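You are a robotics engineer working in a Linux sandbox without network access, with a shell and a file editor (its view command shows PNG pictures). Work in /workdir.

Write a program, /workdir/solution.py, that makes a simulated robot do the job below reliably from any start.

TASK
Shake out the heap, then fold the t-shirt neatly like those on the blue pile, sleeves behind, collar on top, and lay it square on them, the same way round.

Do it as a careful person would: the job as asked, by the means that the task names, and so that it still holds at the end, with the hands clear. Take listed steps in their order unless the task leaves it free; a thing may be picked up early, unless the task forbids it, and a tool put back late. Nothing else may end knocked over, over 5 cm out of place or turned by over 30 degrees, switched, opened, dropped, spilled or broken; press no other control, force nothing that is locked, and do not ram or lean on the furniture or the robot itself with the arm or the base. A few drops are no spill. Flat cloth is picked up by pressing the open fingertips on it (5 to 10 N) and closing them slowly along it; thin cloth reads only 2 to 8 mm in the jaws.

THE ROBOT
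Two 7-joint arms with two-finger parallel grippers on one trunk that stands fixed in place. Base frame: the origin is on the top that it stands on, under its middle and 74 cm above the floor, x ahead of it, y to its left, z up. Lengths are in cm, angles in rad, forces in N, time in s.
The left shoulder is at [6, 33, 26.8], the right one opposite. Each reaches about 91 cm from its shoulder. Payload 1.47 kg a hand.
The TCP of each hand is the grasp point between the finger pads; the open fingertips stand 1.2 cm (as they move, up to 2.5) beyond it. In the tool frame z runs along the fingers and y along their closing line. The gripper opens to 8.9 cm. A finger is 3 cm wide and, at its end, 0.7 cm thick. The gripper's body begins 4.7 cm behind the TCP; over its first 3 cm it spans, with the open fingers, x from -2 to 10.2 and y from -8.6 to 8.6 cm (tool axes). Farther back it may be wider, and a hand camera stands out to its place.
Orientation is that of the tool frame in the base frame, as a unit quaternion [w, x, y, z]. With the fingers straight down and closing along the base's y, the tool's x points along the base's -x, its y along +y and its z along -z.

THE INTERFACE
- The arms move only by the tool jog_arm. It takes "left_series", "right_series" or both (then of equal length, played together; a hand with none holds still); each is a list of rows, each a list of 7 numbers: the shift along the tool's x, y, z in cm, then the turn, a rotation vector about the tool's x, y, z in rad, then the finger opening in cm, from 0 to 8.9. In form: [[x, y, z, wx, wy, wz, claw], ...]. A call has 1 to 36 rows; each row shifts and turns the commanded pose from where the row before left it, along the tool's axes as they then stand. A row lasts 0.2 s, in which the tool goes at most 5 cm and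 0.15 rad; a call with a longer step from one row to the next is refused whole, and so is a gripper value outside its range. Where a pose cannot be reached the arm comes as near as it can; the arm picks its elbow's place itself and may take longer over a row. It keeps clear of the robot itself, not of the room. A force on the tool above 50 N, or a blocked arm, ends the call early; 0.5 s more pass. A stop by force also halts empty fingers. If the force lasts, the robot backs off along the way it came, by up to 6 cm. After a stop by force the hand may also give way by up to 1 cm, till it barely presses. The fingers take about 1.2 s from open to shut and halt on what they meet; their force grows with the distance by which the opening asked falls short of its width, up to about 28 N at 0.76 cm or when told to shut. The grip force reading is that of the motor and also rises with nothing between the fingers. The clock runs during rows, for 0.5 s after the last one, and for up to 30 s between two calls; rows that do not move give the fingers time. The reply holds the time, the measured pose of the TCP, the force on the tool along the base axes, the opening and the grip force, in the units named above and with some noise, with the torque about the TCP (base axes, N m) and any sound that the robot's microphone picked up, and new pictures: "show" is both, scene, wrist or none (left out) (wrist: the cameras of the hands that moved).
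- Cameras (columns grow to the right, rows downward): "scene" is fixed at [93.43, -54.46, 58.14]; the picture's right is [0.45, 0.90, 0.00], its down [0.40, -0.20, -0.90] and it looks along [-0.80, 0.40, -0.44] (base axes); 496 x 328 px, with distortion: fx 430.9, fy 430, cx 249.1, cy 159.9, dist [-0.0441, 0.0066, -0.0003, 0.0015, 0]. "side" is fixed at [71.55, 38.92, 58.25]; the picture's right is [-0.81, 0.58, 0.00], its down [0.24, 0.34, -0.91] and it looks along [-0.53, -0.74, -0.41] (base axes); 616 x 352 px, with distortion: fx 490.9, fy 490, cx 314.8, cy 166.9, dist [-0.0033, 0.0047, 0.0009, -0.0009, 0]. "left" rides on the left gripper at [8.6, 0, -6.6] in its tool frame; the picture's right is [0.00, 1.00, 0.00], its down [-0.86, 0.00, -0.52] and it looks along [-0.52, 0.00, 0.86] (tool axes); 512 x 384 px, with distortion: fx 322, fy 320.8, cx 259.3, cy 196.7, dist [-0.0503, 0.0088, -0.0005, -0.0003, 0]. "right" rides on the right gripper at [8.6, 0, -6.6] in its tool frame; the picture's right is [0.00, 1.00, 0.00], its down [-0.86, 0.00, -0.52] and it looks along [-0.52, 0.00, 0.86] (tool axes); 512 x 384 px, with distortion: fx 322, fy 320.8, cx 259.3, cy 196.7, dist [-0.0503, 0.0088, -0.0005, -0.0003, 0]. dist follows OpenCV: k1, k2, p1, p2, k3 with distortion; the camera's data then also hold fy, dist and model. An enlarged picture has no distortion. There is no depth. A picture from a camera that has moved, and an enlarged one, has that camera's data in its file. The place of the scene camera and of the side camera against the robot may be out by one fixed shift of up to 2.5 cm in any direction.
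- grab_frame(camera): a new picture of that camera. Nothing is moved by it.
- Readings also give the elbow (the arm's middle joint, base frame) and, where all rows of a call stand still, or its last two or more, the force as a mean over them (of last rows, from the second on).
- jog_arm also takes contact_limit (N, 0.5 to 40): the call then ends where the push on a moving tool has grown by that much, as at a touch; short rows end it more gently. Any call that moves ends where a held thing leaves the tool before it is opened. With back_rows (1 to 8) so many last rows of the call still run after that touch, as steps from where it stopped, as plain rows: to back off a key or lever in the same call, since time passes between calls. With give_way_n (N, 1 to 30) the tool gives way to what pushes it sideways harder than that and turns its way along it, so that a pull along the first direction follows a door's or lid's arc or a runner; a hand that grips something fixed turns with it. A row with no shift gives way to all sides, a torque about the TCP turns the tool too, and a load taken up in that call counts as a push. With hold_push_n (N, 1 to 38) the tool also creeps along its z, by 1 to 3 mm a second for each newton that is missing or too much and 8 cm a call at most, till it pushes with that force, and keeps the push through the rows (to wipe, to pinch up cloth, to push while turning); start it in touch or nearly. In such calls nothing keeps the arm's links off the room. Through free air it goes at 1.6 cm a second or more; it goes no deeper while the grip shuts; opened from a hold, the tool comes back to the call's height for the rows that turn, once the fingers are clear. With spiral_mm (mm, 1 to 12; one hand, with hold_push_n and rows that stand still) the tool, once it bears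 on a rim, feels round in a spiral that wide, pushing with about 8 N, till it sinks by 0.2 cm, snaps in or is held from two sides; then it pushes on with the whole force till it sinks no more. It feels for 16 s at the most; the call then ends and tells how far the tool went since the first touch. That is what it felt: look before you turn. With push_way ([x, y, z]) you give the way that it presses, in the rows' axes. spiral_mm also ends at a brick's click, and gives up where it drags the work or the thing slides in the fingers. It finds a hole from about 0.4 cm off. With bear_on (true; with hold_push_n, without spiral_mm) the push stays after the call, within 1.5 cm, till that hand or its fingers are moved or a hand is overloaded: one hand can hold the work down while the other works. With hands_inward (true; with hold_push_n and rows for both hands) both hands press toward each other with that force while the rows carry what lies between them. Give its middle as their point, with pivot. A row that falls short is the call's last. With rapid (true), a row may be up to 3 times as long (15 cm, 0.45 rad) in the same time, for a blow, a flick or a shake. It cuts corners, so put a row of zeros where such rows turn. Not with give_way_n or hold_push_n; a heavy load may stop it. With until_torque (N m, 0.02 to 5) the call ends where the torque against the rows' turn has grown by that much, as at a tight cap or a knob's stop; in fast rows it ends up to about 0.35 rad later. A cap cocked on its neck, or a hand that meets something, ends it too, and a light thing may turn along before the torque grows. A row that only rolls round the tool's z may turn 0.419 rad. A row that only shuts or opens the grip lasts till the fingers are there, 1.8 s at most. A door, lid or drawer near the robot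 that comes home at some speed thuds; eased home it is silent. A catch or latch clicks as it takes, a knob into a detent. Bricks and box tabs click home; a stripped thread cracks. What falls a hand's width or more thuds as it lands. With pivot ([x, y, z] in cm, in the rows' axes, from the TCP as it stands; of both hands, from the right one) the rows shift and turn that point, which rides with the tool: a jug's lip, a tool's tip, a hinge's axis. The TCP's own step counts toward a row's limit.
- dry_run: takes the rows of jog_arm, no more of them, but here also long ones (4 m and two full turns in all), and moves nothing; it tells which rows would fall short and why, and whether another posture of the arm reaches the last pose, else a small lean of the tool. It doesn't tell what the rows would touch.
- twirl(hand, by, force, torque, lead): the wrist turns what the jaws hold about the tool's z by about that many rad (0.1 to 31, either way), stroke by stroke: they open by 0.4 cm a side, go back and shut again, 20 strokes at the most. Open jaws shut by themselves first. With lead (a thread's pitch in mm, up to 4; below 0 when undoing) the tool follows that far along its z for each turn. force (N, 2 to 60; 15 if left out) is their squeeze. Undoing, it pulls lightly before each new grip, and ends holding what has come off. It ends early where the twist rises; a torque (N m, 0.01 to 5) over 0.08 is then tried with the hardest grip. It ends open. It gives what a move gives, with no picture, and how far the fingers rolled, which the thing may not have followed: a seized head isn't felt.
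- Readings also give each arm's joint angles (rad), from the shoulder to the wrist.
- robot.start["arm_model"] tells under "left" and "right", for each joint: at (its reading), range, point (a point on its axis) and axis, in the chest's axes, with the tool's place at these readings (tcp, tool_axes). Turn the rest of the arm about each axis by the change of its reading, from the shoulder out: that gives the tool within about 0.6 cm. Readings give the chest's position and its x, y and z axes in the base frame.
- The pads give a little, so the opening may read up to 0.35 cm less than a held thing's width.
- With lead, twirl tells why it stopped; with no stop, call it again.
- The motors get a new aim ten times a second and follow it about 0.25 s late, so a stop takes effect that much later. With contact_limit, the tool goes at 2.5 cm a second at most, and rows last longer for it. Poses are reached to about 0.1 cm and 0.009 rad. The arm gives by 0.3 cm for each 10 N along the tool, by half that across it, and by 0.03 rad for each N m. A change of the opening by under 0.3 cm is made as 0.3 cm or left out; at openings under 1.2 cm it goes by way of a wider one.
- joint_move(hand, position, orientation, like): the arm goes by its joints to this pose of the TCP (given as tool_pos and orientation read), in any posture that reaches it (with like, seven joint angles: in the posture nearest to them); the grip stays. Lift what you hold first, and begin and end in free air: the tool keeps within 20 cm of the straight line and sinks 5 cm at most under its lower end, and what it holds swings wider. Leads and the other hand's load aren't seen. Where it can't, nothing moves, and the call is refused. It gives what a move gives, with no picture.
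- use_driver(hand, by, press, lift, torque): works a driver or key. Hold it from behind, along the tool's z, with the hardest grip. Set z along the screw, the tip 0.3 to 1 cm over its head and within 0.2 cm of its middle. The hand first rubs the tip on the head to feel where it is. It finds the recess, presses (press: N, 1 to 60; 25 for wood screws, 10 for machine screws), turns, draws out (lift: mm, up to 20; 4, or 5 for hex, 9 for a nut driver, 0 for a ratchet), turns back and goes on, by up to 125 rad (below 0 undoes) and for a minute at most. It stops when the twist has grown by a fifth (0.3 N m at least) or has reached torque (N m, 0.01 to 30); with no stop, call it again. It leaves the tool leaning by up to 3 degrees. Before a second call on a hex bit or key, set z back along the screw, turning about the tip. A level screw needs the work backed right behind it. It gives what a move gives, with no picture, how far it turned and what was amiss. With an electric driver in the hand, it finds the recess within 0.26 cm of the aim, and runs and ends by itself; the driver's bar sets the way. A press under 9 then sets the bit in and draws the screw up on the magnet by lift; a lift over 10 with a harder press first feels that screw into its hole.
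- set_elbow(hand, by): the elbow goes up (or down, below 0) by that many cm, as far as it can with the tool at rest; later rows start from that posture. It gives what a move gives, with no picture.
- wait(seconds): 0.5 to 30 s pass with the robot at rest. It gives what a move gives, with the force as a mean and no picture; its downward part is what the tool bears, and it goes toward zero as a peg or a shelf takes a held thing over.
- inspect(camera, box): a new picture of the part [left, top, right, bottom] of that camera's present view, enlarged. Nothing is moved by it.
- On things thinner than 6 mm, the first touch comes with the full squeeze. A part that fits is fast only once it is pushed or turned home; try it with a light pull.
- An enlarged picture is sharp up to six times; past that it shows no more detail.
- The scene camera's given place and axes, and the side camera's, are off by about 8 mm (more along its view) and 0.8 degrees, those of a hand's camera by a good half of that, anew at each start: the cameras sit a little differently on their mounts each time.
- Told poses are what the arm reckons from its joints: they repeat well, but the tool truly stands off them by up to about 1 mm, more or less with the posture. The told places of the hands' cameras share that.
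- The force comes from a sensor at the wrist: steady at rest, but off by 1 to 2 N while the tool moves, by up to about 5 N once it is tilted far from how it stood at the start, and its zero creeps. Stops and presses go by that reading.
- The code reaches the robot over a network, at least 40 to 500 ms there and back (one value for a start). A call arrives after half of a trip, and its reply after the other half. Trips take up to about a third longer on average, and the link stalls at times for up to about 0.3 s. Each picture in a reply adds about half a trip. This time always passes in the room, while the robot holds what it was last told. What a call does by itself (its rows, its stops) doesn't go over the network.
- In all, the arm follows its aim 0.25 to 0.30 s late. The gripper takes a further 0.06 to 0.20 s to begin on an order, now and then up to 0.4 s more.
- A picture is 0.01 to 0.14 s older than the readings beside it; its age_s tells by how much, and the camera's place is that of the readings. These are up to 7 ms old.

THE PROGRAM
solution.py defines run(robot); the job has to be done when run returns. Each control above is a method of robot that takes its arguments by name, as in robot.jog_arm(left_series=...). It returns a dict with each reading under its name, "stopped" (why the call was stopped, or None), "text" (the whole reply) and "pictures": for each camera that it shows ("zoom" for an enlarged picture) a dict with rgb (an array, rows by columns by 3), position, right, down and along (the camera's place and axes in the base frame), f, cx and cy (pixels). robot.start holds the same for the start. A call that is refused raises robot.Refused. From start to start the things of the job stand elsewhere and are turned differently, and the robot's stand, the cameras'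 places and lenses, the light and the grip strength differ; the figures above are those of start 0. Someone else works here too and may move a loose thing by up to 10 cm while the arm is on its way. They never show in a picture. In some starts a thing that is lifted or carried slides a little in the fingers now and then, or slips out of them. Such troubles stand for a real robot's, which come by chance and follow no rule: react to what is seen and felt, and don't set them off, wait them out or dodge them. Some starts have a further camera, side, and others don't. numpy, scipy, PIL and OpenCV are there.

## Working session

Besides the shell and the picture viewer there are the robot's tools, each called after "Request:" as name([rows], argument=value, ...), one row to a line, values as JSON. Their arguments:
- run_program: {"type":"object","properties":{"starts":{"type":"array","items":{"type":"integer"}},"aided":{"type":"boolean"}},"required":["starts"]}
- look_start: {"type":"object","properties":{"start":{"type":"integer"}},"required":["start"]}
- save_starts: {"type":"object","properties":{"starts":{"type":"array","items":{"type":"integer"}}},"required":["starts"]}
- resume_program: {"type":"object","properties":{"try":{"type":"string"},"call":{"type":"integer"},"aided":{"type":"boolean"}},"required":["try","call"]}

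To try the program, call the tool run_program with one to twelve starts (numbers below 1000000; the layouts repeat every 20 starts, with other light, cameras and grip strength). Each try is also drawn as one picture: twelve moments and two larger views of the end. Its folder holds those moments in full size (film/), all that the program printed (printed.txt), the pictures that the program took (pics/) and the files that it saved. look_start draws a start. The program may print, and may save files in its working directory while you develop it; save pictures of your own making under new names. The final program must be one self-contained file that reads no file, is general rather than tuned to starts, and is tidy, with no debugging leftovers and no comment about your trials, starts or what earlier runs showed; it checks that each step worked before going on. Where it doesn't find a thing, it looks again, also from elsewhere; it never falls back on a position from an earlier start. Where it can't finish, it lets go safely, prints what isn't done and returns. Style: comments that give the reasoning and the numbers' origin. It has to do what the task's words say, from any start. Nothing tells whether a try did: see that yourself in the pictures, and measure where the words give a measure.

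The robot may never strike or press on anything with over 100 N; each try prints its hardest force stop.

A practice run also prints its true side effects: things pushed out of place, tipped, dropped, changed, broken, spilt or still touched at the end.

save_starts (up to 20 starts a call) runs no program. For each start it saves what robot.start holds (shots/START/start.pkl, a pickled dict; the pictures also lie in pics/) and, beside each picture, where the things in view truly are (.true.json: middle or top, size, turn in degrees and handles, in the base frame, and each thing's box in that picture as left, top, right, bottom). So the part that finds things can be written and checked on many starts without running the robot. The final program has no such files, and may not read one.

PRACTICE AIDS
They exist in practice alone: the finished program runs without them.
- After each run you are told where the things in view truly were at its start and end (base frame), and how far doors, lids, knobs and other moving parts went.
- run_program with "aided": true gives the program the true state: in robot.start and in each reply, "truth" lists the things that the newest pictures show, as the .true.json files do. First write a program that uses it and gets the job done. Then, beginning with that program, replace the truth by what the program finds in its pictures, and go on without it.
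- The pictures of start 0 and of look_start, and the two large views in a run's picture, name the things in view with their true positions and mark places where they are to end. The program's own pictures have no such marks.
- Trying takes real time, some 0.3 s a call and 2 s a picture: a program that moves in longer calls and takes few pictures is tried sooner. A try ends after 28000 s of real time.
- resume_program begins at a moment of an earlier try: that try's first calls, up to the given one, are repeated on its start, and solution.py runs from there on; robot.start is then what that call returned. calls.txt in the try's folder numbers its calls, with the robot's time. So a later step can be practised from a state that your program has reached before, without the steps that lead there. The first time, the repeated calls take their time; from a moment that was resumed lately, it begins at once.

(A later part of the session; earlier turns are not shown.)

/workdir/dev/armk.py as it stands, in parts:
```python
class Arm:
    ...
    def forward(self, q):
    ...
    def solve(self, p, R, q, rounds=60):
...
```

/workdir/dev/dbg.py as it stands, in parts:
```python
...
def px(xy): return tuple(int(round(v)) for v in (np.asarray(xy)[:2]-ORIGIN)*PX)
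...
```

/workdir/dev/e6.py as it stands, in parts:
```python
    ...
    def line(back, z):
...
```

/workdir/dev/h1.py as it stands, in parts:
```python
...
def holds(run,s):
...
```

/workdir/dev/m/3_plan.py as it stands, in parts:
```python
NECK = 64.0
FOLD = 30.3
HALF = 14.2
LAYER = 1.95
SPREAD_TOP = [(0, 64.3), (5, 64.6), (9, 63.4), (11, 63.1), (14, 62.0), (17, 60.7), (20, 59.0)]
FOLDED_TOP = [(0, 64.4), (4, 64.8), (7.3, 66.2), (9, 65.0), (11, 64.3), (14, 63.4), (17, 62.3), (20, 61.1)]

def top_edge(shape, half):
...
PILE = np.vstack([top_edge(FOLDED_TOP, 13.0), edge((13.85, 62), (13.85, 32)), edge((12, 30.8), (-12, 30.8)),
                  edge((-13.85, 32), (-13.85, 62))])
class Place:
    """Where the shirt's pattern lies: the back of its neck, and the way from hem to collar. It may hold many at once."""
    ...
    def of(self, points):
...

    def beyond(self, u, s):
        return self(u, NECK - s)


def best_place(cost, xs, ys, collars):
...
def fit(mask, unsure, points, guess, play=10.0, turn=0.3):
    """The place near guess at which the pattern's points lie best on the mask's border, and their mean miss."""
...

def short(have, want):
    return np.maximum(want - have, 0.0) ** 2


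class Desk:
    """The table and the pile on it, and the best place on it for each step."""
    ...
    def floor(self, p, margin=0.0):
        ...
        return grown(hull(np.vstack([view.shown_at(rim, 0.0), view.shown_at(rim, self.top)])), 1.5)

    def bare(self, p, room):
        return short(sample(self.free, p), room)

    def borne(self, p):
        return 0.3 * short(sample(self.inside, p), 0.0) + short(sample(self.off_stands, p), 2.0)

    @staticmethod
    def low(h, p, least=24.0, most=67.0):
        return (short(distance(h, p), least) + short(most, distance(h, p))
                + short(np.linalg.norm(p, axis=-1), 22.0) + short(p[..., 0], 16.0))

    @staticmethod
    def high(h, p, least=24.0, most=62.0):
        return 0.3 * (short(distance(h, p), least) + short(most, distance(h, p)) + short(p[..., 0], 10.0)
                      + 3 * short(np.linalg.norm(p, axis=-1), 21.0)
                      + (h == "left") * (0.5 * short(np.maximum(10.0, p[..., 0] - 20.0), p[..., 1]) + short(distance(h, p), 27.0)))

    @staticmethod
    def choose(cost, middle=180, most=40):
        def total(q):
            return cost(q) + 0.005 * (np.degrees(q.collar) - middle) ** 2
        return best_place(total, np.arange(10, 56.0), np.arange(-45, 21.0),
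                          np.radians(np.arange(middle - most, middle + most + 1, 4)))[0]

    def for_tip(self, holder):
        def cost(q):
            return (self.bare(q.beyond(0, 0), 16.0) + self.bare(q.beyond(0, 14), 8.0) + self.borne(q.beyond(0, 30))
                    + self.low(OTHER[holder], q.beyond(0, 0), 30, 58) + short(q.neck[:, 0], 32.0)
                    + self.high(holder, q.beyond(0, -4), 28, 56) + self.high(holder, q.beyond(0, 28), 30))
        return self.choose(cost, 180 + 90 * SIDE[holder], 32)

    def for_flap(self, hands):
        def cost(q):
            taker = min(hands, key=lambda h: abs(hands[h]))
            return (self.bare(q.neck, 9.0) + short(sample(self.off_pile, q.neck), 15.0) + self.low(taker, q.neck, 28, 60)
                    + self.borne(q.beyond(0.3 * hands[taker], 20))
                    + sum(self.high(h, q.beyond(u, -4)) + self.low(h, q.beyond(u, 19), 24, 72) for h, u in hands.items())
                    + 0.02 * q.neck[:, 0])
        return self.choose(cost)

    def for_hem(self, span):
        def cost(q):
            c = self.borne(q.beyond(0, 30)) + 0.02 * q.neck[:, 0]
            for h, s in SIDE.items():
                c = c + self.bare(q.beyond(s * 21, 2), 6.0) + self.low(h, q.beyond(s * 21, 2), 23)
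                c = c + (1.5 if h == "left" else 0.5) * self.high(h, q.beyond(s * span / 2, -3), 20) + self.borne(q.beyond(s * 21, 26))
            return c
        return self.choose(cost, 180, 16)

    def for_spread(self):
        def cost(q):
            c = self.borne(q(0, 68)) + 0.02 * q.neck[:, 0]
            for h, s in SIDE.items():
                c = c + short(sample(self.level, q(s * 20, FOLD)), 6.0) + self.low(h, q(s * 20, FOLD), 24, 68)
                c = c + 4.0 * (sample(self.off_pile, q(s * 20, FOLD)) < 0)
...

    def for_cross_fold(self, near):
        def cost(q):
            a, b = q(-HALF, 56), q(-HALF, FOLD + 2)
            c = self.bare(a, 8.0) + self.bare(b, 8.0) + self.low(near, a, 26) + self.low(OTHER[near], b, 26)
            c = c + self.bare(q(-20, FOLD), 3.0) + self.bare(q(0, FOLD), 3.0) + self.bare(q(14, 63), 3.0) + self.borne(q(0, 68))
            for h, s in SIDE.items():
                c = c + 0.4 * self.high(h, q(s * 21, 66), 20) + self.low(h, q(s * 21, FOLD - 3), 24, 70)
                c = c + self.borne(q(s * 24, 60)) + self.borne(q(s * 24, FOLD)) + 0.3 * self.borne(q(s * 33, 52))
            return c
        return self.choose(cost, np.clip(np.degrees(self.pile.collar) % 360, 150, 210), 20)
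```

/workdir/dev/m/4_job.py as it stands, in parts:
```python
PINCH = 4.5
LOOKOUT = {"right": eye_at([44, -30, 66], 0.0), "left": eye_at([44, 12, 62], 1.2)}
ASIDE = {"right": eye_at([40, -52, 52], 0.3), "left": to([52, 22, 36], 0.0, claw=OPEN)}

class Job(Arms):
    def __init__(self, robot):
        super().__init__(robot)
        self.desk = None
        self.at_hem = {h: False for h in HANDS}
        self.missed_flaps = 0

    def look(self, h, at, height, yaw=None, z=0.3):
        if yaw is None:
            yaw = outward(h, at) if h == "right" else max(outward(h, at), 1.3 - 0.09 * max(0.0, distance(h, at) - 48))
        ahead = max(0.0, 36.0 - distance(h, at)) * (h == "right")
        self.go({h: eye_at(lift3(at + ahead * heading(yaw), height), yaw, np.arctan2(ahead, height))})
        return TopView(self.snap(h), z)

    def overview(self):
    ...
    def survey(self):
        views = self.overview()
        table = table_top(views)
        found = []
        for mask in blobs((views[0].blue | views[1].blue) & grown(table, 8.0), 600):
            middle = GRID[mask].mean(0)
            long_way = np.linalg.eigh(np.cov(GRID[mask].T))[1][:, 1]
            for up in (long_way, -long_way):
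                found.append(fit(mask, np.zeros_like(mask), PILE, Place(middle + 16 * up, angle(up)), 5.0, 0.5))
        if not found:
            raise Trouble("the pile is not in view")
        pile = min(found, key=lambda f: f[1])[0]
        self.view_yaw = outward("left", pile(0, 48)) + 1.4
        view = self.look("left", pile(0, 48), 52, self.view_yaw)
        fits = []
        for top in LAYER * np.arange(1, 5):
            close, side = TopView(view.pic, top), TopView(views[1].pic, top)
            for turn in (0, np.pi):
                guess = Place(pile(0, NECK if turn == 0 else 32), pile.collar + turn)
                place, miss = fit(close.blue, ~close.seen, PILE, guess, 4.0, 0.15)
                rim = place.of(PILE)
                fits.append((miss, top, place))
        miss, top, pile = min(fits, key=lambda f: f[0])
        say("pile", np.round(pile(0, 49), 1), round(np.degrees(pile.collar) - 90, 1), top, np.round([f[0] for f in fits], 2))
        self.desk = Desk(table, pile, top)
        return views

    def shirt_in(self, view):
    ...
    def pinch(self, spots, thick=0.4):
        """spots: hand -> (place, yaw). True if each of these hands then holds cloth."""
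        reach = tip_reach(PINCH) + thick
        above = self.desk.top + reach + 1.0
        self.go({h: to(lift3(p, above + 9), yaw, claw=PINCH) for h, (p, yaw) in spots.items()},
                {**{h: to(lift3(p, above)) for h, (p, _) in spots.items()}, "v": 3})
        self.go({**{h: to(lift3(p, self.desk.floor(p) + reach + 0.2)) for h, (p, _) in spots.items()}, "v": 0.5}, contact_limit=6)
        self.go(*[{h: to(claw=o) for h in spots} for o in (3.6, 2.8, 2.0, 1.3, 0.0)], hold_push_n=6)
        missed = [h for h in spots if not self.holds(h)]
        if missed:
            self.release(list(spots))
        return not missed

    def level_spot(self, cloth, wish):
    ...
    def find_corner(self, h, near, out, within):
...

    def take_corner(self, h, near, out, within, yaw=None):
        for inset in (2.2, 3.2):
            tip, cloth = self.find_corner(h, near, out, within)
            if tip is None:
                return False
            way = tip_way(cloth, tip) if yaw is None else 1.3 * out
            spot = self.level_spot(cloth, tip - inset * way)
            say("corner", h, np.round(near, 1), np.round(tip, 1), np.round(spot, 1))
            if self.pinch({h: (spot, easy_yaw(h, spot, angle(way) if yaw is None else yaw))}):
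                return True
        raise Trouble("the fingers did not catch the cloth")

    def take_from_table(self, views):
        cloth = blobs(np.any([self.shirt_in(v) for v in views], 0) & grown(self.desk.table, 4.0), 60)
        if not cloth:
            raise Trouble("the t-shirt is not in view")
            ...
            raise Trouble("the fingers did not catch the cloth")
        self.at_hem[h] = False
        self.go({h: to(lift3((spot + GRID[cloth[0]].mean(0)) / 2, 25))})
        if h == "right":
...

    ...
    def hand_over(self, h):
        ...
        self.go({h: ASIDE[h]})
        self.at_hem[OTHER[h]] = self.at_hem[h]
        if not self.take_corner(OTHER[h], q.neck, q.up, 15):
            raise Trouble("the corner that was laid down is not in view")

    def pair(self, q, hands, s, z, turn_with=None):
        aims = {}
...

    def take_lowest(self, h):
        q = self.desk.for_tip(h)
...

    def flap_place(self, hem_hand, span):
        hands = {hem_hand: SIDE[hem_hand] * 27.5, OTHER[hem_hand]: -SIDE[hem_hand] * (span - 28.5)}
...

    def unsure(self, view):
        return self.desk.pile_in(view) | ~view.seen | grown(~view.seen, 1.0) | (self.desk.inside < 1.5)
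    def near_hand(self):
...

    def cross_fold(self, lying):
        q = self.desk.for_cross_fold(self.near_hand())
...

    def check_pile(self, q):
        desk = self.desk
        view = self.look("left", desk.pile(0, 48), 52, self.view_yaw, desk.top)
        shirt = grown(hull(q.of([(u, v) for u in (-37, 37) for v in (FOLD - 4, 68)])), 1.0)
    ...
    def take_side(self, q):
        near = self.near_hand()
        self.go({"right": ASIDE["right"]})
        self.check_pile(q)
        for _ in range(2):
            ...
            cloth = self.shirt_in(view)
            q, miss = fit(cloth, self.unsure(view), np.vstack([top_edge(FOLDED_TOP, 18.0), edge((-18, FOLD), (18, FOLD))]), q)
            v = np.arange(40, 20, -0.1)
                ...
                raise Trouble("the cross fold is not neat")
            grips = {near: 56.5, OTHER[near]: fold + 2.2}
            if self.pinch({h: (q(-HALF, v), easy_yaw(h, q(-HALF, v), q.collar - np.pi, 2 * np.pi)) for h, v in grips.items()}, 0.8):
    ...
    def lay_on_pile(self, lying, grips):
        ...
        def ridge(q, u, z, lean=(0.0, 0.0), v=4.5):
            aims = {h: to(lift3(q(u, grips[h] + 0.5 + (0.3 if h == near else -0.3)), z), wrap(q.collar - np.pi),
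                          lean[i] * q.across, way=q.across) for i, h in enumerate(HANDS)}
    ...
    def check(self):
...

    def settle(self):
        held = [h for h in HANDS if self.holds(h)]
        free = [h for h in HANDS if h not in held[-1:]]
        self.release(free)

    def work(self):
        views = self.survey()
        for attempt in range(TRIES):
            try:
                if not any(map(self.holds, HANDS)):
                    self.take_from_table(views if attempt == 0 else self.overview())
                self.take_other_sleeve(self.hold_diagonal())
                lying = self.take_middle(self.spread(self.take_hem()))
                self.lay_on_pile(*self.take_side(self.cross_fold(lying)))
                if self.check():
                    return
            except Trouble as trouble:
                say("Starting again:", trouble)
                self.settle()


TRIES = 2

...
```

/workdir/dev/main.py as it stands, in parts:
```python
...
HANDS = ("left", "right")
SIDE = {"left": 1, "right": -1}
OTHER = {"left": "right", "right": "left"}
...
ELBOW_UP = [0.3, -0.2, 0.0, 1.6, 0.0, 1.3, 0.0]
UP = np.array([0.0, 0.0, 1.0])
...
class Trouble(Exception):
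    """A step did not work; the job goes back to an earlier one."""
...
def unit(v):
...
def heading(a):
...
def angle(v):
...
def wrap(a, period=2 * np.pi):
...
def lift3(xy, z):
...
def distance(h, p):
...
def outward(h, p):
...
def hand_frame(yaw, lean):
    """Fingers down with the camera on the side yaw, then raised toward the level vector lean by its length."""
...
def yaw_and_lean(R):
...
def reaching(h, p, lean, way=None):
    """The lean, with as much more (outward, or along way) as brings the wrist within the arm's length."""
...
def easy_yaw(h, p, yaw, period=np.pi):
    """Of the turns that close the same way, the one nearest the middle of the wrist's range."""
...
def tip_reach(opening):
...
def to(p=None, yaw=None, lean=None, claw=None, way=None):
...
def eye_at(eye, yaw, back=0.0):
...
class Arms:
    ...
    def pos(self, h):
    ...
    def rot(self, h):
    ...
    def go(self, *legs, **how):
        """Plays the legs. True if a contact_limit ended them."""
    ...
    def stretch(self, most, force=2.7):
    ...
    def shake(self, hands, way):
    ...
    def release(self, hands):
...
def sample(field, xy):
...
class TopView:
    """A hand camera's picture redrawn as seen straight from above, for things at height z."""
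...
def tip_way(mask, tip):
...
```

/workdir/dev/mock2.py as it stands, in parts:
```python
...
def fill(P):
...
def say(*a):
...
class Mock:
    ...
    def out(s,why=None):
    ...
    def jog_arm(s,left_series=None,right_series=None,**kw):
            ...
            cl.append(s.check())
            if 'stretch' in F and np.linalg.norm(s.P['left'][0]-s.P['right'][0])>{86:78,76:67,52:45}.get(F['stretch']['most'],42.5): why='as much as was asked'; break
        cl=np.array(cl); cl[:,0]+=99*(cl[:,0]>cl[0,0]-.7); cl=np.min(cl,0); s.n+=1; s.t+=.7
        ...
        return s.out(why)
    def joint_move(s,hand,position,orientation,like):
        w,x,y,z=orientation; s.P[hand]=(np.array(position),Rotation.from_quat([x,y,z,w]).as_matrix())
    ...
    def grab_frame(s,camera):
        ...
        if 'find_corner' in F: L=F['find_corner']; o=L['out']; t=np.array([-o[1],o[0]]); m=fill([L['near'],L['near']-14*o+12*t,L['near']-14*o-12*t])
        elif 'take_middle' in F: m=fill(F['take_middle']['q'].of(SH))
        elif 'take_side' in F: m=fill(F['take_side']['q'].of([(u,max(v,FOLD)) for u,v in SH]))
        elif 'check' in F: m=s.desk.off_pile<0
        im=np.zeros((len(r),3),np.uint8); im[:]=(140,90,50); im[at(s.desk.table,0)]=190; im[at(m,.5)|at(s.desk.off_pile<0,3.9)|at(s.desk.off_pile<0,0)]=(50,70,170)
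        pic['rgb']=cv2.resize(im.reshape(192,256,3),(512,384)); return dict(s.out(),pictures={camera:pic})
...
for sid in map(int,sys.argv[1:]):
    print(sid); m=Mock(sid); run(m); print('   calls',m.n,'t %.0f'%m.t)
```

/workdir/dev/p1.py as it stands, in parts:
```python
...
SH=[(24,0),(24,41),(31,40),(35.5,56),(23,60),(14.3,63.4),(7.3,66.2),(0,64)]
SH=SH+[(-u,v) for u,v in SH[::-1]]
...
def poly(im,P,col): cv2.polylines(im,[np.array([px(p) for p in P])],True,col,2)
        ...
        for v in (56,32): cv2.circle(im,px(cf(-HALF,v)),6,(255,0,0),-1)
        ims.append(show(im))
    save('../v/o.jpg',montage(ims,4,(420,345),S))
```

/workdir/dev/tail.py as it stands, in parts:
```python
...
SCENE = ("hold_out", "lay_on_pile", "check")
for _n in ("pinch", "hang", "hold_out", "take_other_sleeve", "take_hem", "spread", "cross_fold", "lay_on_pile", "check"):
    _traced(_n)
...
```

```bash
cd /workdir/dev; cp -r m m_014; python3 - <<'E'
p='m/3_plan.py'; s=open(p).read()
s=s.replace("FOLD = 30.3","FOLD = 29.8").replace("LAYER = 1.95\n","")
s=s.replace("SPREAD_TOP = [(0, 64.3), (5, 64.6), (9, 63.4), (11, 63.1), (14, 62.0), (17, 60.7), (20, 59.0)]\n","")
s=s.replace("""    def beyond(self, u, s):
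        return self(u, NECK - s)
""","""    def beyond(self, left, s):
        return self(left * np.sign(self.across[..., 1:]), NECK - s)
""")
a=s.index("    @staticmethod\n    def choose"); 
s=s[:a]+'''    @staticmethod
    def choose(cost, middles, most):
        found = []
        for middle in middles:
            found.append(best_place(lambda q: cost(q) + 0.005 * (np.degrees(q.collar) - middle) ** 2, np.arange(10, 56.0),
                                    np.arange(-45, 21.0), np.radians(np.arange(middle - most, middle + most + 1, 4))))
        return min(found, key=lambda f: f[1])[0]

    def for_tip(self, holder):
        def cost(q):
            return (self.bare(q.neck, 16.0) + self.bare(q.beyond(0, 14), 8.0) + self.borne(q.beyond(0, 30))
                    + self.low(OTHER[holder], q.neck, 30, 58) + short(q.neck[:, 0], 32.0)
                    + self.high(holder, q.beyond(0, -4), 28, 56) + self.high(holder, q.beyond(0, 28), 30))
        return self.choose(cost, [180 + 90 * SIDE[holder]], 32)

    def laying(self, q, hands, drop):
        return sum(self.high(h, q.beyond(hands[h], -3), 20) + 0.5 * self.high(h, q.beyond(hands[h], 16), 20, 72)
                   + self.low(h, q.beyond(drop[h], 25)) + 0.5 * short(sample(self.inside, q.beyond(drop[h], 25)), 8.0)
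                   for h in HANDS) + self.borne(q.beyond(0, 18))

    def for_corner(self, taker, hands, drop):
        def cost(q):
            return (self.bare(q.neck, 10.0) + self.bare(q.beyond(0, 8), 8.0) + short(sample(self.off_pile, q.neck), 14.0)
                    + self.low(taker, q.neck, 28, 60) + self.laying(q, hands, drop))
        return self.choose(cost, [0, 180], 40)

    def for_hem(self, hands, drop):
        def cost(q):
            return self.laying(q, hands, drop) + sum(
                self.bare(q.beyond(s * 21, 2), 6.0) + self.low(h, q.beyond(s * 21, 2), 24) + self.borne(q.beyond(s * 21, 16))
                for h, s in SIDE.items())
        return self.choose(cost, [0, 180], 24)

    def for_crease(self):
        def cost(q):
            return 0.02 * q.neck[:, 0] + sum(
                self.bare(q.beyond(s * 21, 2), 6.0) + self.low(h, q.beyond(s * 21, 2), 25) + self.high(h, q.beyond(s * 22, 37), 20, 70)
                + self.borne(q.beyond(s * 21, 22)) + 0.3 * self.borne(q.beyond(s * 14, 34)) for h, s in SIDE.items())
        return self.choose(cost, [180], 32)

'''+s[s.index("    def for_cross_fold"):]
s=s.replace("return self.choose(cost, np.clip(np.degrees(self.pile.collar) % 360, 150, 210), 20)","return self.choose(cost, [np.clip(np.degrees(self.pile.collar) % 360, 150, 210)], 20)")
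s=s.replace('''def short(have, want):''','''def straight_edge(cloth, q):
    """The straight edge of the cloth near q, as a place at its middle, and its half length."""
    u, s = np.arange(-32, 32.1, 0.5), np.arange(-12, 14, 0.1)
    covered = sample(cloth, q(u[:, None, None], NECK - s[:, None])) > 0.5
    begins = np.where(covered.any(1), s[covered.argmax(1)], 99.0)
    lines = [(a, b) for a in s[5::2] for b in np.arange(-0.25, 0.25, 0.01)]
    a, b = min(lines, key=lambda line: np.minimum(np.abs(begins - line[0] - line[1] * u), 1.0).sum())
    on_line = u[np.abs(begins - a - b * u) < 1.0]
    if len(on_line) < 50:
        raise Trouble("the cloth does not lie with a straight edge")
    middle = (on_line[0] + on_line[-1]) / 2
    return Place(q(middle, NECK - a - b * middle), q.collar - np.arctan(b)), (on_line[-1] - on_line[0]) / 2


def short(have, want):''')
open(p,'w').write(s)

p='m/4_job.py'; s=open(p).read()
s=s.replace("""        self.at_hem = {h: False for h in HANDS}
        self.missed_flaps = 0
""","""        self.keeper = "left"
        self.rounds = 0
""")
s=s.replace("def look(self, h, at, height, yaw=None, z=0.3):","def look(self, h, at, height, yaw=None, z=0.3, **other):")
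s=s.replace("self.go({h: eye_at(lift3(at + ahead * heading(yaw), height), yaw, np.arctan2(ahead, height))})","self.go({h: eye_at(lift3(at + ahead * heading(yaw), height), yaw, np.arctan2(ahead, height)), **other})")
a=s.index("        fits = []\n"); b=s.index("        self.desk = Desk(table, pile, top)\n")
s=s[:a]+'''        self.go({"left": to(lift3(pile(0, 48), 12), claw=PINCH)})
        if not self.go({"left": to(lift3(pile(0, 48), 2)), "v": 0.5}, contact_limit=2.5):
            raise Trouble("the pile was not felt")
        top = self.pos("left")[2] - tip_reach(PINCH)
        self.go({"left": to(self.pos("left") + 9 * UP)})
        view = TopView(view.pic, top)
        pile, miss = min((fit(view.blue, ~view.seen, PILE, guess, 4.0, 0.15) for guess in
                          (pile, Place(pile(0, 32), pile.collar + np.pi))), key=lambda f: f[1])
        say("pile", np.round(pile(0, 49), 1), round(np.degrees(pile.collar) - 90, 1), round(top, 2), round(miss, 2))
'''+s[b:]
s=s.replace("""        missed = [h for h in spots if not self.holds(h)]
        if missed:
            self.release(list(spots))
        return not missed
""","""        if all(map(self.holds, spots)):
            return True
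        self.release(list(spots))
        return False
""")
a=s.index("    def take_corner"); b=s.index("    def take_from_table")
s=s[:a]+'''    def take_corner(self, h, near, out, within):
        for inset in (2.2, 3.2):
            tip, cloth = self.find_corner(h, near, out, within)
            if tip is None:
                return False
            way = tip_way(cloth, tip)
            spot = self.level_spot(cloth, tip - inset * way)
            say("corner", h, np.round(near, 1), np.round(tip, 1), np.round(spot, 1))
            if self.pinch({h: (spot, easy_yaw(h, spot, angle(way)))}):
                return True
        raise Trouble("the fingers did not catch the cloth")

    def take_edge(self, q):
        for _ in range(2):
            view = self.look("right", q.beyond(0, 4), 50, wrap(q.collar, np.pi), left=to(lift3(q.beyond(34, 6), 22)))
            found, half = straight_edge(self.shirt_in(view), q)
            spots = {}
            for h, s in SIDE.items():
                along = [found.beyond(s * u, 2.2) for u in np.arange(min(half - 2.5, 21.5), 12, -0.5)]
                along = [p for p in along if sample(self.desk.free, p) > 3.0 and distance(h, p) > 22]
                if not along:
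                    raise Trouble("no level place to pinch the edge")
                spots[h] = (along[0], easy_yaw(h, along[0], found.collar + np.pi / 2))
            say("edge", np.round(q.neck, 1), round(np.degrees(q.collar)), np.round(found.neck, 1), round(np.degrees(found.collar)), half)
            if self.pinch(spots):
                return found
        raise Trouble("the fingers did not catch the cloth")

'''+s[b:]
s=s.replace("        self.at_hem[h] = False\n        self.go({h: to(lift3((spot","        self.keeper = \"left\"\n        self.go({h: to(lift3((spot")
s=s.replace("        self.at_hem[OTHER[h]] = self.at_hem[h]\n","")
a=s.index("    def pair"); b=s.index("    def take_lowest")
s=s[:a]+'''    def pair(self, q, hands, s, z, rigid=False):
        points = {h: q.beyond(u, s) for h, u in hands.items()}
        turn = wrap(angle(points["left"] - points["right"]) - angle(self.pos("left") - self.pos("right")))
        return {h: to(lift3(p, z), self.yaw[h] + (turn if rigid else wrap(outward(h, p) - outward(h, self.pos(h)))), way=q.up)
                for h, p in points.items()}

    def hold_out(self, q, z, least, most, rigid=False):
        self.go({h: to(lift3(self.pos(h), max(self.pos(h)[2], 20))) for h in HANDS},
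                self.pair(q, {h: s * min(least, self.span()) / 2 for h, s in SIDE.items()}, 0, z, rigid))
        span = self.stretch(most)
        say("span %.1f" % span)
        self.shake(HANDS, lift3(-8 * q.up, -6))
        return span

    def weight(self):
        reading = self.robot.wait(seconds=0.5)
        return -sum(reading[h + "_force"][2] for h in HANDS)

    def weigh_depth(self):
        hanging = self.weight()
        here = {h: to(self.pos(h), lean=yaw_and_lean(self.rot(h))[1]) for h in HANDS}
        self.go({h: dict(aim, p=lift3(aim["p"], 22)) for h, aim in here.items()})
        laid = hanging - self.weight()
        say("laid %.2f of %.2f" % (laid, hanging))
        self.go(here)
        return laid

'''+s[b:]
a=s.index("    def flap_place"); b=s.index("    def unsure")
s=s[:a]+'''    def lay_out(self, q, hands, drop, depth):
        self.go(self.pair(q, hands, -3, depth + 6), {"n": 3}, {**self.pair(q, hands, -3, depth + 1), "v": 2.5},
                {**self.pair(q, hands, 16, depth - 17), "v": 3.5}, {**self.pair(q, drop, 25, 13), "v": 3.5})

    def take_hem(self):
        self.take_lowest("left" if self.holds("left") else "right")
        while True:
            span = self.hold_out(WEIGHING, 60, 48, 86)
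            laid = self.weigh_depth()
            if laid > 0.78 and 59.5 < span < 75:
                break
            self.rounds += 1
            if self.rounds % 4 == 0:
                self.keeper = OTHER[self.keeper]
                raise Trouble("the two sleeves were not caught")
            inset, depth = (3.0, 52) if laid > 0.78 else (0.36 * span, 46) if laid > 0.3 else (0.4 * span, 39)
            taker, s = OTHER[self.keeper], SIDE[self.keeper]
            hands, drop = {taker: -s * inset, self.keeper: s * (span - 1 - inset)}, {taker: s * 5, self.keeper: s * 33}
            q = self.desk.for_corner(taker, hands, drop)
            self.lay_out(q, hands, drop, depth)
            self.release([taker])
            if not self.take_corner(taker, q.beyond(0, 2), unit(q.beyond(-s, -2) - q.neck), 18):
                raise Trouble("no corner came to lie apart")
        self.rounds = 0
        hands, drop = ({h: s * half for h, s in SIDE.items()} for half in ((span - 1) / 2, 15))
        q = self.desk.for_hem(hands, drop)
        self.lay_out(q, hands, drop, 55)
        self.release(HANDS)
        self.take_edge(q)

    def crease(self):
        q = self.desk.for_crease()
        span = self.hold_out(Place(q.beyond(0, 14), q.collar), 70, 38, 52, True)
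        if not 32 < span < 51:
            raise Trouble("the hands do not hold the hem")
        hands = {h: s * (span - 1) / 2 for h, s in SIDE.items()}
        self.go({**self.pair(q, hands, 38, 69, True), "v": 3.5}, {"n": 4}, {**self.pair(q, hands, 38, 65, True), "v": 2},
                {**self.pair(q, hands, -0.5, FOLD - 2.2, True), "v": 3}, {"n": 3},
                {**self.pair(q, hands, 20, 8, True), "v": 3})
        self.release(HANDS)
        return self.take_edge(q)

'''+s[b:]
a=s.index("    def cross_fold"); b=s.index("    def check_pile")
s=s[:a]+'''    def cross_fold(self, crease):
        q = self.desk.for_cross_fold(self.near_hand())
        hands = {h: (self.pos(h)[:2] - crease.neck) @ crease.across for h in HANDS}
        self.go({**self.pair(crease, hands, 4, 14, True), "v": 3}, self.pair(crease, hands, 10, 42, True))
        more = self.stretch(self.span() + 4, 1.5) - (hands["left"] - hands["right"]) - 0.6
        hands = {h: u + SIDE[h] * more / 2 for h, u in hands.items()}
        end = {h: dict(aim, p=lift3(aim["p"], self.desk.floor(aim["p"], 4.0) + 3.4))
               for h, aim in self.pair(q, hands, NECK - FOLD, 0, True).items()}
        self.go({**self.pair(q, hands, -3, 41, True), "v": 2.5}, {"n": 6}, {**self.pair(q, hands, -3, 36, True), "v": 2},
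                {**self.pair(q, hands, 2, 31, True), "v": 2}, {**self.pair(q, hands, 28, self.desk.top + 4, True), "v": 3})
        self.go({**end, "v": 0.5}, contact_limit=6)
        self.release(HANDS)
        return q

'''+s[b:]
s=s.replace("""        self.go({"right": ASIDE["right"]})
        self.check_pile(q)""","""        self.check_pile(q)""")
s=s.replace('''view = self.look("left", desk.pile(0, 48), 52, self.view_yaw, desk.top)''','''view = self.look("left", desk.pile(0, 48), 52, self.view_yaw, desk.top, right=ASIDE["right"])''')
a=s.index("            q, miss = fit(cloth, self.unsure(view), np.vstack"); b=s.index("            grips = {near")
s=s[:a]+'''            crease, _ = straight_edge(cloth, Place(q(0, FOLD), q.collar - np.pi))
            q, miss = fit(cloth, self.unsure(view), top_edge(FOLDED_TOP, 14.0), Place(q.neck, crease.collar + np.pi), 5.0, 0.05)
            fold = NECK - (crease.neck - q(-HALF, NECK)) @ crease.up
            say("crossed", np.round(q.neck, 1), round(np.degrees(q.collar), 1), round(np.degrees(crease.collar) + 180, 1), round(miss, 2), "fold %.1f" % fold)
            if miss > 1.0 or abs(fold - FOLD) > 4:
                raise Trouble("the cross fold is not neat")
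'''+s[b:]
s=s.replace("grips[h] + 0.5 + (0.3 if h == near else -0.3)","grips[h] + (q is pile) * (33.0 - grips[OTHER[near]]) / 2 + (0.3 if h == near else -0.3)")
a=s.index("    def settle"); b=s.index("TRIES = ")
s=s[:a]+'''    def settle(self):
        held = [h for h in (OTHER[self.keeper], self.keeper) if self.holds(h)]
        self.release([h for h in HANDS if h not in held[-1:]])

    def work(self):
        views = self.survey()
        for attempt in range(TRIES):
            try:
                if not any(map(self.holds, HANDS)):
                    self.take_from_table(views if attempt == 0 else self.overview())
                self.take_hem()
                self.lay_on_pile(*self.take_side(self.cross_fold(self.crease())))
                if self.check():
                    return
            except Trouble as trouble:
                say("Starting again:", trouble)
                self.settle()


'''+s[b:]
s=s.replace("ASIDE = {","WEIGHING = Place([34, -21], np.pi)\nASIDE = {").replace("TRIES = 2","TRIES = 1")
open(p,'w').write(s)

p='tail.py'; s=open(p).read()
s=s.replace('"hold_out", "take_other_sleeve", "take_hem", "spread", "cross_fold"','"hold_out", "take_hem", "crease", "cross_fold"')
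open(p,'w').write(s)

p='mock2.py'; s=open(p).read()
s=s.replace("{86:78,76:67,52:45}.get(F['stretch']['most'],42.5): why='as much as was asked'; break","{86:SEQ[s.k][0],52:45}.get(F['stretch']['most'],42.5): why='as much as was asked'; break\n            if 'survey' in F and 'contact_limit' in kw and s.P['left'][0][2]<6.3: why='as much as was asked'; break")
s=s.replace("s.n=0\n","s.n=0; s.k=0; s.w=0\n",1)
s=s.replace("    def joint_move","""    def wait(s,seconds):
        s.w+=1; s.t+=.7; f=0
        if s.w%2==0: f=SEQ[s.k][1]; s.k+=1
        return dict(s.out(),left_force=[0,0,f],right_force=[0,0,0])
    def joint_move""")
s=s.replace("elif 'take_middle' in F: m=fill(F['take_middle']['q'].of(SH))","elif 'take_edge' in F: m=fill(F['take_edge']['q'].of([(-23.5,64),(23.5,64),(23.5,34),(-23.5,34)]))")
s=s.replace("TRIES=1\n","TRIES=1; SEQ=[(57,1.1),(77,.5),(66,1.1),(66,1.1)]\n")
s=s.replace("print(sid); m=Mock","print(sid); m=Mock")
s=s.replace("im=np.zeros((len(r),3),np.uint8)","pm=fill(s.desk.pile.of(PILE)); im=np.zeros((len(r),3),np.uint8)").replace("at(s.desk.off_pile<0,3.9)|at(s.desk.off_pile<0,0)","at(pm,3.9)|at(pm,0)")
open(p,'w').write(s)

p='p1.py'; s=open(p).read()
a=s.index("        tl,tr="); b=s.index("        ims.append")
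s=s[:a]+'''        D={'right':5,'left':33}; H1={'right':-27.5,'left':48.5}; H2={'right':-3,'left':53}; HH={'right':-32.5,'left':32.5}; DH={'right':-15,'left':15}
        fl=d.for_corner('right',H1,D); sd=d.for_corner('right',H2,D); fr=d.for_corner('left',{'left':27.5,'right':-48.5},{'left':-5,'right':-33}); he=d.for_hem(HH,DH); sp=d.for_crease(); cf=d.for_cross_fold(near)
        print(s,'flap',f(fl),f(fr),'side',f(sd),'hem',f(he),'crease',f(sp),'cross',f(cf))
        poly(im,[fl.beyond(48.5,-3),fl.beyond(48.5,16),fl.beyond(33,25),fl.neck,fl.beyond(5,25),fl.beyond(-27.5,16),fl.beyond(-27.5,-3)],(255,0,255)); poly(im,[he.beyond(24,0),he.beyond(-24,0),he.beyond(-24,16),he.beyond(-15,25),he.beyond(15,25),he.beyond(24,16)],(0,160,0))
        poly(im,[sp.beyond(24,0),sp.beyond(-24,0),sp.beyond(-24,30),sp.beyond(0,37),sp.beyond(24,30)],(255,255,0)); poly(im,cf.of([(u,max(v,FOLD)) for u,v in SH]),(255,0,0))
        for v in (56,32): cv2.circle(im,px(cf(-HALF,v)),6,(255,0,0),-1)
'''+s[b:]
open(p,'w').write(s)
E
./mk tail.py; python3 p1.py 0 9 14 17 1 2 5 8 12 15 19 6
```

```text
0 flap ([44, -24], -20) ([39, -13], 12) side ([40, -27], -24) hem ([35, 4], 156) crease ([26, 0], 180) cross ([24, 1], 146)
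9 flap ([43, -28], -20) ([22, -8], 164) side ([44, -29], -20) hem ([24, -19], 188) crease ([26, 0], 180) cross ([23, -1], 146)
14 flap ([51, -29], -8) ([27, -7], 160) side ([50, -30], -12) hem ([24, -22], 184) crease ([26, 0], 180) cross ([25, 0], 150)
17 flap ([42, -27], -20) ([21, -6], 164) side ([41, -27], -24) hem ([55, -5], -16) crease ([26, 0], 180) cross ([23, -1], 146)
1 flap ([52, -29], -4) ([54, 0], 0) side ([52, -30], -8) hem ([55, -13], 4) crease ([28, -13], 184) cross ([21, -6], 191)
2 flap ([52, -29], -4) ([54, -1], 0) side ([52, -30], -8) hem ([55, -13], -4) crease ([28, -13], 184) cross ([21, -7], 194)
5 flap ([54, -31], 0) ([55, -1], 0) side ([55, -31], -4) hem ([55, -14], 0) crease ([29, -14], 180) cross ([24, -6], 200)
8 flap ([48, -28], -12) ([51, 0], 4) side ([48, -30], -16) hem ([54, -13], 0) crease ([24, -14], 192) cross ([18, -6], 188)
12 flap ([55, -30], 0) ([55, -1], 0) side ([55, -30], -4) hem ([55, -14], 0) crease ([29, -13], 180) cross ([23, -6], 197)
15 flap ([52, -29], -4) ([54, -1], 0) side ([52, -31], -8) hem ([55, -14], 4) crease ([28, -14], 184) cross ([20, -7], 192)
19 flap ([52, -29], -4) ([54, -1], 0) side ([52, -31], -8) hem ([55, -14], 0) crease ([26, -14], 188) cross ([20, -7], 193)
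6 flap ([52, -29], -4) ([54, 0], 0) side ([52, -30], -8) hem ([55, -13], 0) crease ([28, -13], 184) cross ([20, -7], 192)
```

View /workdir/v/o.jpg

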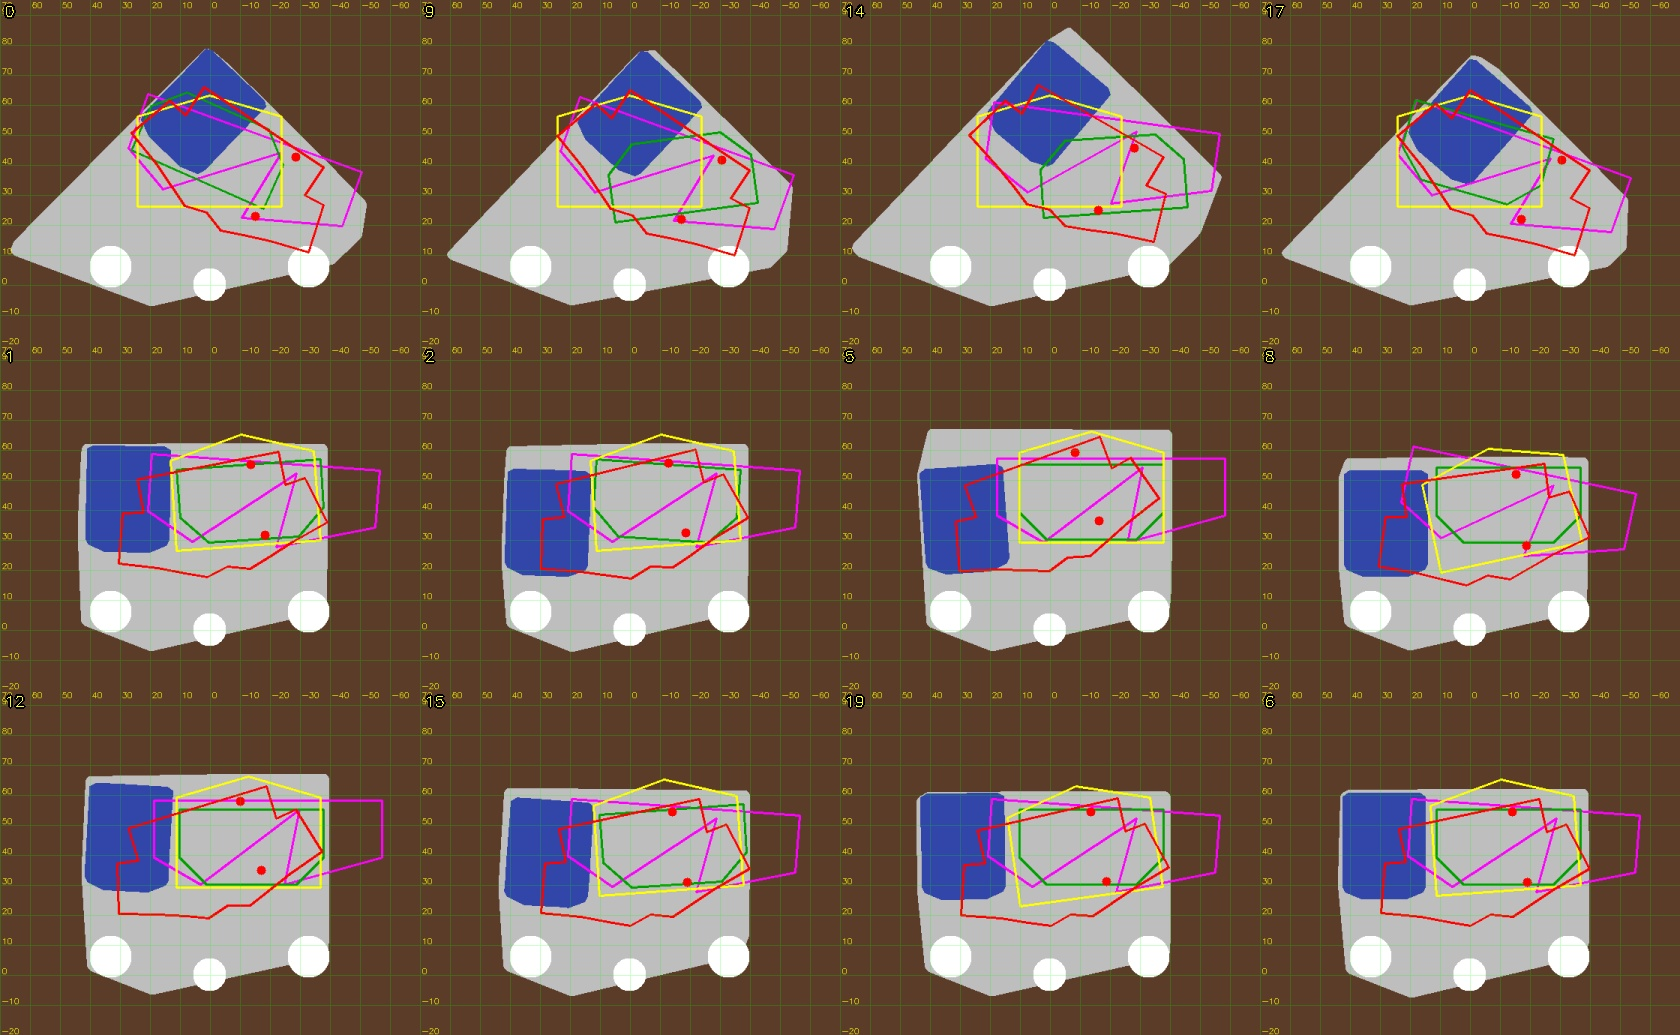

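```bash
cd /workdir/dev; python3 - <<'E'
p='m/3_plan.py'; s=open(p).read()
a=s.index("    @staticmethod\n    def high"); b=s.index("    @staticmethod\n    def choose")
s=s[:a]+'''    def high(self, h, p, least=24.0, most=62.0):
        room = np.maximum(np.interp(self.pile.up[1], [0.1, 0.6], [28.0, 12.0]), 0.5 * p[..., 0] - 4.0)
        return 0.3 * (short(distance(h, p), least) + short(most, distance(h, p)) + short(p[..., 0], 10.0)
                      + 3 * short(np.linalg.norm(p, axis=-1), 21.0)
                      + (h == "left") * (0.5 * short(room, p[..., 1]) + short(distance(h, p), 27.0)))

'''+s[b:]
s=s.replace("self.bare(q.neck, 10.0) + self.bare(q.beyond(0, 8), 8.0)","self.bare(q.neck, 12.0) + self.bare(q.beyond(0, 8), 10.0)")
s=s.replace("""            return self.laying(q, hands, drop) + sum(
                self.bare(q.beyond(s * 21, 2), 6.0) +""","""            return self.laying(q, hands, drop) + self.bare(q.neck, 10.0) + sum(
                3 * self.bare(q.beyond(s * 21, 2), 6.0) +""")
open(p,'w').write(s)
E
./mk tail.py; python3 p1.py 0 9 14 17 1 5 8 12 | cut -c1-150; python3 mock2.py 0 17 1 8 2>&1 | cut -c1-170
```

```text
0 flap ([40, -26], -20) ([39, -15], 8) side ([38, -27], -28) hem ([24, -17], 192) crease ([26, 0], 180) cross ([21, 0], 150)
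9 flap ([43, -28], -20) ([22, -8], 164) side ([42, -29], -24) hem ([24, -19], 188) crease ([26, 0], 180) cross ([23, -1], 146)
14 flap ([34, -36], 192) ([21, -11], 168) side ([46, -31], -20) hem ([25, -20], 184) crease ([26, 0], 180) cross ([25, 0], 150)
17 flap ([41, -26], -20) ([21, -6], 164) side ([38, -28], -28) hem ([24, -17], 192) crease ([26, 0], 180) cross ([23, -1], 146)
1 flap ([49, -22], 0) ([52, 1], 4) side ([51, -25], 0) hem ([53, -13], 8) crease ([28, -13], 184) cross ([21, -6], 191)
5 flap ([49, -22], 0) ([55, 0], 0) side ([52, -26], 0) hem ([55, -14], 0) crease ([29, -14], 180) cross ([24, -6], 200)
8 flap ([46, -21], -4) ([28, 1], 172) side ([46, -26], -12) hem ([50, -12], 12) crease ([24, -14], 192) cross ([18, -5], 184)
12 flap ([49, -22], 0) ([35, 0], 180) side ([52, -26], 0) hem ([31, -13], 176) crease ([29, -13], 180) cross ([21, 3], 161)
0
   22 take_hem/weigh_depth ik 0.0 0.0 pan 10 gap 45 pole 26 dq 0.29 j7 1.0 [34  8 22] [ 34 -50  22]
   24 take_hem/lay_out ik 0.0 0.0 pan 15 gap 24 pole 17 dq 0.17 j7 1.4 [31 14 13] [ 18 -11  13]
   30 take_hem/hold_out ik 0.0 0.0 pan 14 gap 32 pole 22 dq 0.28 j7 1.3 [34 -1 60] [ 34 -41  60]
   31 take_hem/hold_out/stretch ik 0.0 0.0 pan 16 gap 35 pole 22 dq 0.02 j7 1.3 [34 17 60] [ 34 -59  60]
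   34 take_hem/weigh_depth ik 0.0 0.0 pan 9 gap 53 pole 28 dq 0.28 j7 0.9 [34 18 22] [ 34 -60  22]
   36 take_hem/lay_out ik 0.0 0.0 pan 13 gap 19 pole 20 dq 0.15 j7 0.9 [28 14 13] [ 18 -13  13]
   45 take_hem/weigh_depth ik 0.0 0.0 pan 9 gap 47 pole 29 dq 0.28 j7 1.0 [34 12 22] [ 34 -54  22]
   47 take_hem/lay_out ik 0.0 0.0 pan 14 gap 25 pole 14 dq 0.14 j7 1.2 [45  3 13] [ 52 -26  13]
   49 take_hem/take_edge/look ik 0.0 0.0 pan 11 gap 25 pole 26 dq 0.13 j7 1.1 [23 18 22] [ 31 -16  41]
   53 crease/hold_out ik 0.0 0.0 pan 10 gap 32 pole 21 dq 0.24 j7 1.8 [40 19 70] [ 40 -19  70]
   54 crease/hold_out/stretch ik 0.0 0.0 pan 13 gap 34 pole 29 dq 0.02 j7 1.8 [40 22 70] [ 40 -23  70]
   59 crease/take_edge/look ik 0.0 0.0 pan 15 gap 34 pole 13 dq 0.07 j7 1.8 [32 34 22] [26  0 40]
   60 crease/take_edge/pinch ik 0.0 0.0 pan 14 gap 29 pole 15 dq 0.19 j7 1.5 [28 21  7] [ 28 -21   7]
   63 cross_fold ik 0.0 0.0 pan 13 gap 29 pole 32 dq 0.24 j7 1.2 [36 21 42] [ 36 -21  42]
   calls 78 t 246
17
   22 take_hem/weigh_depth ik 0.0 0.0 pan 9 gap 47 pole 26 dq 0.29 j7 1.3 [34  8 22] [ 34 -50  22]
   24 take_hem/lay_out ik 0.0 0.0 pan 15 gap 26 pole 17 dq 0.18 j7 1.8 [31 13 13] [ 18 -12  13]
   30 take_hem/hold_out ik 0.0 0.0 pan 14 gap 33 pole 22 dq 0.28 j7 1.2 [34 -1 60] [ 34 -41  60]
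   31 take_hem/hold_out/stretch ik 0.0 0.0 pan 16 gap 36 pole 22 dq 0.02 j7 1.2 [34 17 60] [ 34 -59  60]
   34 take_hem/weigh_depth ik 0.0 0.0 pan 9 gap 54 pole 28 dq 0.28 j7 0.8 [34 18 22] [ 34 -60  22]
   36 take_hem/lay_out ik 0.0 0.0 pan 13 gap 19 pole 20 dq 0.15 j7 0.9 [28 14 13] [ 18 -13  13]
   45 take_hem/weigh_depth ik 0.0 0.0 pan 9 gap 48 pole 29 dq 0.28 j7 0.9 [34 12 22] [ 34 -54  22]
   47 take_hem/lay_out ik 0.0 0.0 pan 14 gap 24 pole 14 dq 0.14 j7 1.0 [45  3 13] [ 52 -26  13]
   49 take_hem/take_edge/look ik 0.0 0.0 pan 11 gap 24 pole 26 dq 0.13 j7 0.9 [23 18 22] [ 31 -16  41]
   53 crease/hold_out ik 0.0 0.0 pan 9 gap 32 pole 21 dq 0.24 j7 1.8 [40 19 70] [ 40 -19  70]
   54 crease/hold_out/stretch ik 0.0 0.0 pan 13 gap 33 pole 29 dq 0.02 j7 1.8 [40 23 70] [ 40 -23  70]
   59 crease/take_edge/look ik 0.0 0.0 pan 15 gap 34 pole 13 dq 0.07 j7 1.8 [32 34 22] [26  0 40]
   60 crease/take_edge/pinch ik 0.0 0.0 pan 14 gap 29 pole 15 dq 0.19 j7 1.5 [28 21  8] [ 28 -21   8]
   63 cross_fold ik 0.0 0.0 pan 13 gap 29 pole 32 dq 0.24 j7 1.2 [36 21 42] [ 36 -21  42]
   calls 78 t 249
1
   34 take_hem/weigh_depth ik 0.0 0.0 pan 12 gap 53 pole 28 dq 0.28 j7 0.8 [34 18 22] [ 34 -60  22]
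   75 lay_on_pile ik 0.0 0.0 pan 49 gap 14 pole 24 dq 0.18 j7 0.8 [59  9 24] [34 10 24]
   calls 77 t 242
8
   2 survey ik 0.0 0 pan 13 gap 50 pole 28 dq 0.17 j7 1.7 [35 29 12] [ 40 -30  56]
   34 take_hem/weigh_depth ik 0.0 0.0 pan 12 gap 53 pole 28 dq 0.28 j7 0.8 [34 18 22] [ 34 -60  22]
   73 lay_on_pile ik 0.0 0.0 pan 29 gap 13 pole 21 dq 0.27 j7 1.1 [52 20 57] [26 20 57]
   74 lay_on_pile ik 0.0 0.0 pan 26 gap 13 pole 17 dq 0.22 j7 1.1 [52 14  6] [26 14  6]
   calls 77 t 243
```

```bash
cd /workdir/dev; cat > t21.py <<'E'
exec(open('mock2.py').read().split("TRIES=1")[0])
m=Mock(0); A=m.A['left']
for xy in ((34,12),(42,12),(42,4),(48,12),(40,20)):
  for z in (22,42,60,70):
    out=[]
    for l in (-.5,-.25,0,.25,.5,.75):
        p=lift3(xy,z); lean=l*heading(outward('left',p)); 
        if np.abs(reaching('left',p,lean)-lean).max()>.01: out.append('      --        '); continue
        q,e=A.solve(p,hand_frame(outward('left',p),lean),ELBOW_UP,200); at,M,pts,_=A.forward(q)
        d=[m.panel[0]@x-m.panel[1] for x in (pts[3],pts[5],pts[6])]
        out.append('%2.0f%s%-13s'%(min(d),'ewh'[np.argmin(d)] if e<.3 else 'X',str(np.round(pts[3]).astype(int).tolist()).replace(' ','')))
    print(xy,z,*out)
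E
python3 t21.py
```

```text
(34, 12) 22 21e[11,29,56]    18e[5,32,57]     15e[0,35,56]     12e[-5,38,54]    10e[-9,41,51]     8e[-10,44,49]  
(34, 12) 42 22e[12,29,56]    18e[6,32,57]     15e[0,35,56]     13e[-5,38,54]    11e[-10,40,51]    9e[-13,43,47]  
(34, 12) 60       --               --               --         16e[3,33,56]     13e[-3,37,55]    11e[-9,39,52]   
(34, 12) 70       --               --               --               --               --         14e[-3,36,55]   
(42, 12) 22 24e[17,27,54]    21e[11,30,56]    18e[6,32,57]     15e[1,34,56]     14e[-2,36,55]    13e[-2,37,55]   
(42, 12) 42       --         21e[13,29,56]    18e[6,32,57]     15e[0,35,56]     13e[-5,37,54]    12e[-9,39,52]   
(42, 12) 60       --               --               --               --         16e[2,34,56]     13e[-4,37,55]   
(42, 12) 70       --               --               --               --               --         16e[2,34,56]    
(42, 4) 22 28e[20,24,51]    24e[15,27,55]    20e[10,30,56]    18e[5,32,57]     16e[2,34,56]     15e[3,35,56]    
(42, 4) 42       --         26e[17,26,54]    21e[10,30,56]    17e[4,33,57]     14e[-1,36,56]    12e[-4,38,54]   
(42, 4) 60       --               --               --               --         18e[5,32,57]     15e[-1,35,56]   
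(42, 4) 70       --               --               --               --               --         18e[6,32,57]    
(48, 12) 22 27e[22,26,51]    23e[16,28,54]    20e[11,31,56]    18e[6,32,57]     16e[3,34,56]     16e[3,34,56]    
(48, 12) 42       --               --         20e[11,30,56]    17e[5,33,57]     15e[0,35,56]     13e[-4,37,55]   
(48, 12) 60       --               --               --               --         18e[6,32,57]     15e[0,35,56]    
(48, 12) 70       --               --               --               --               --         18e[7,32,57]    
(40, 20) 22 20e[13,30,56]    18e[7,32,57]     15e[1,34,56]     14e[-4,36,55]    13e[-8,38,53]    12e[-10,39,51]  
(40, 20) 42 21e[14,30,55]    18e[8,32,57]     16e[1,34,56]     14e[-4,36,54]    13e[-9,38,52]    12e[-13,40,48]  
(40, 20) 60       --               --               --         17e[5,33,57]     14e[-2,36,55]    13e[-8,38,53]   
(40, 20) 70       --               --               --               --               --         14w[-2,35,55]   
```

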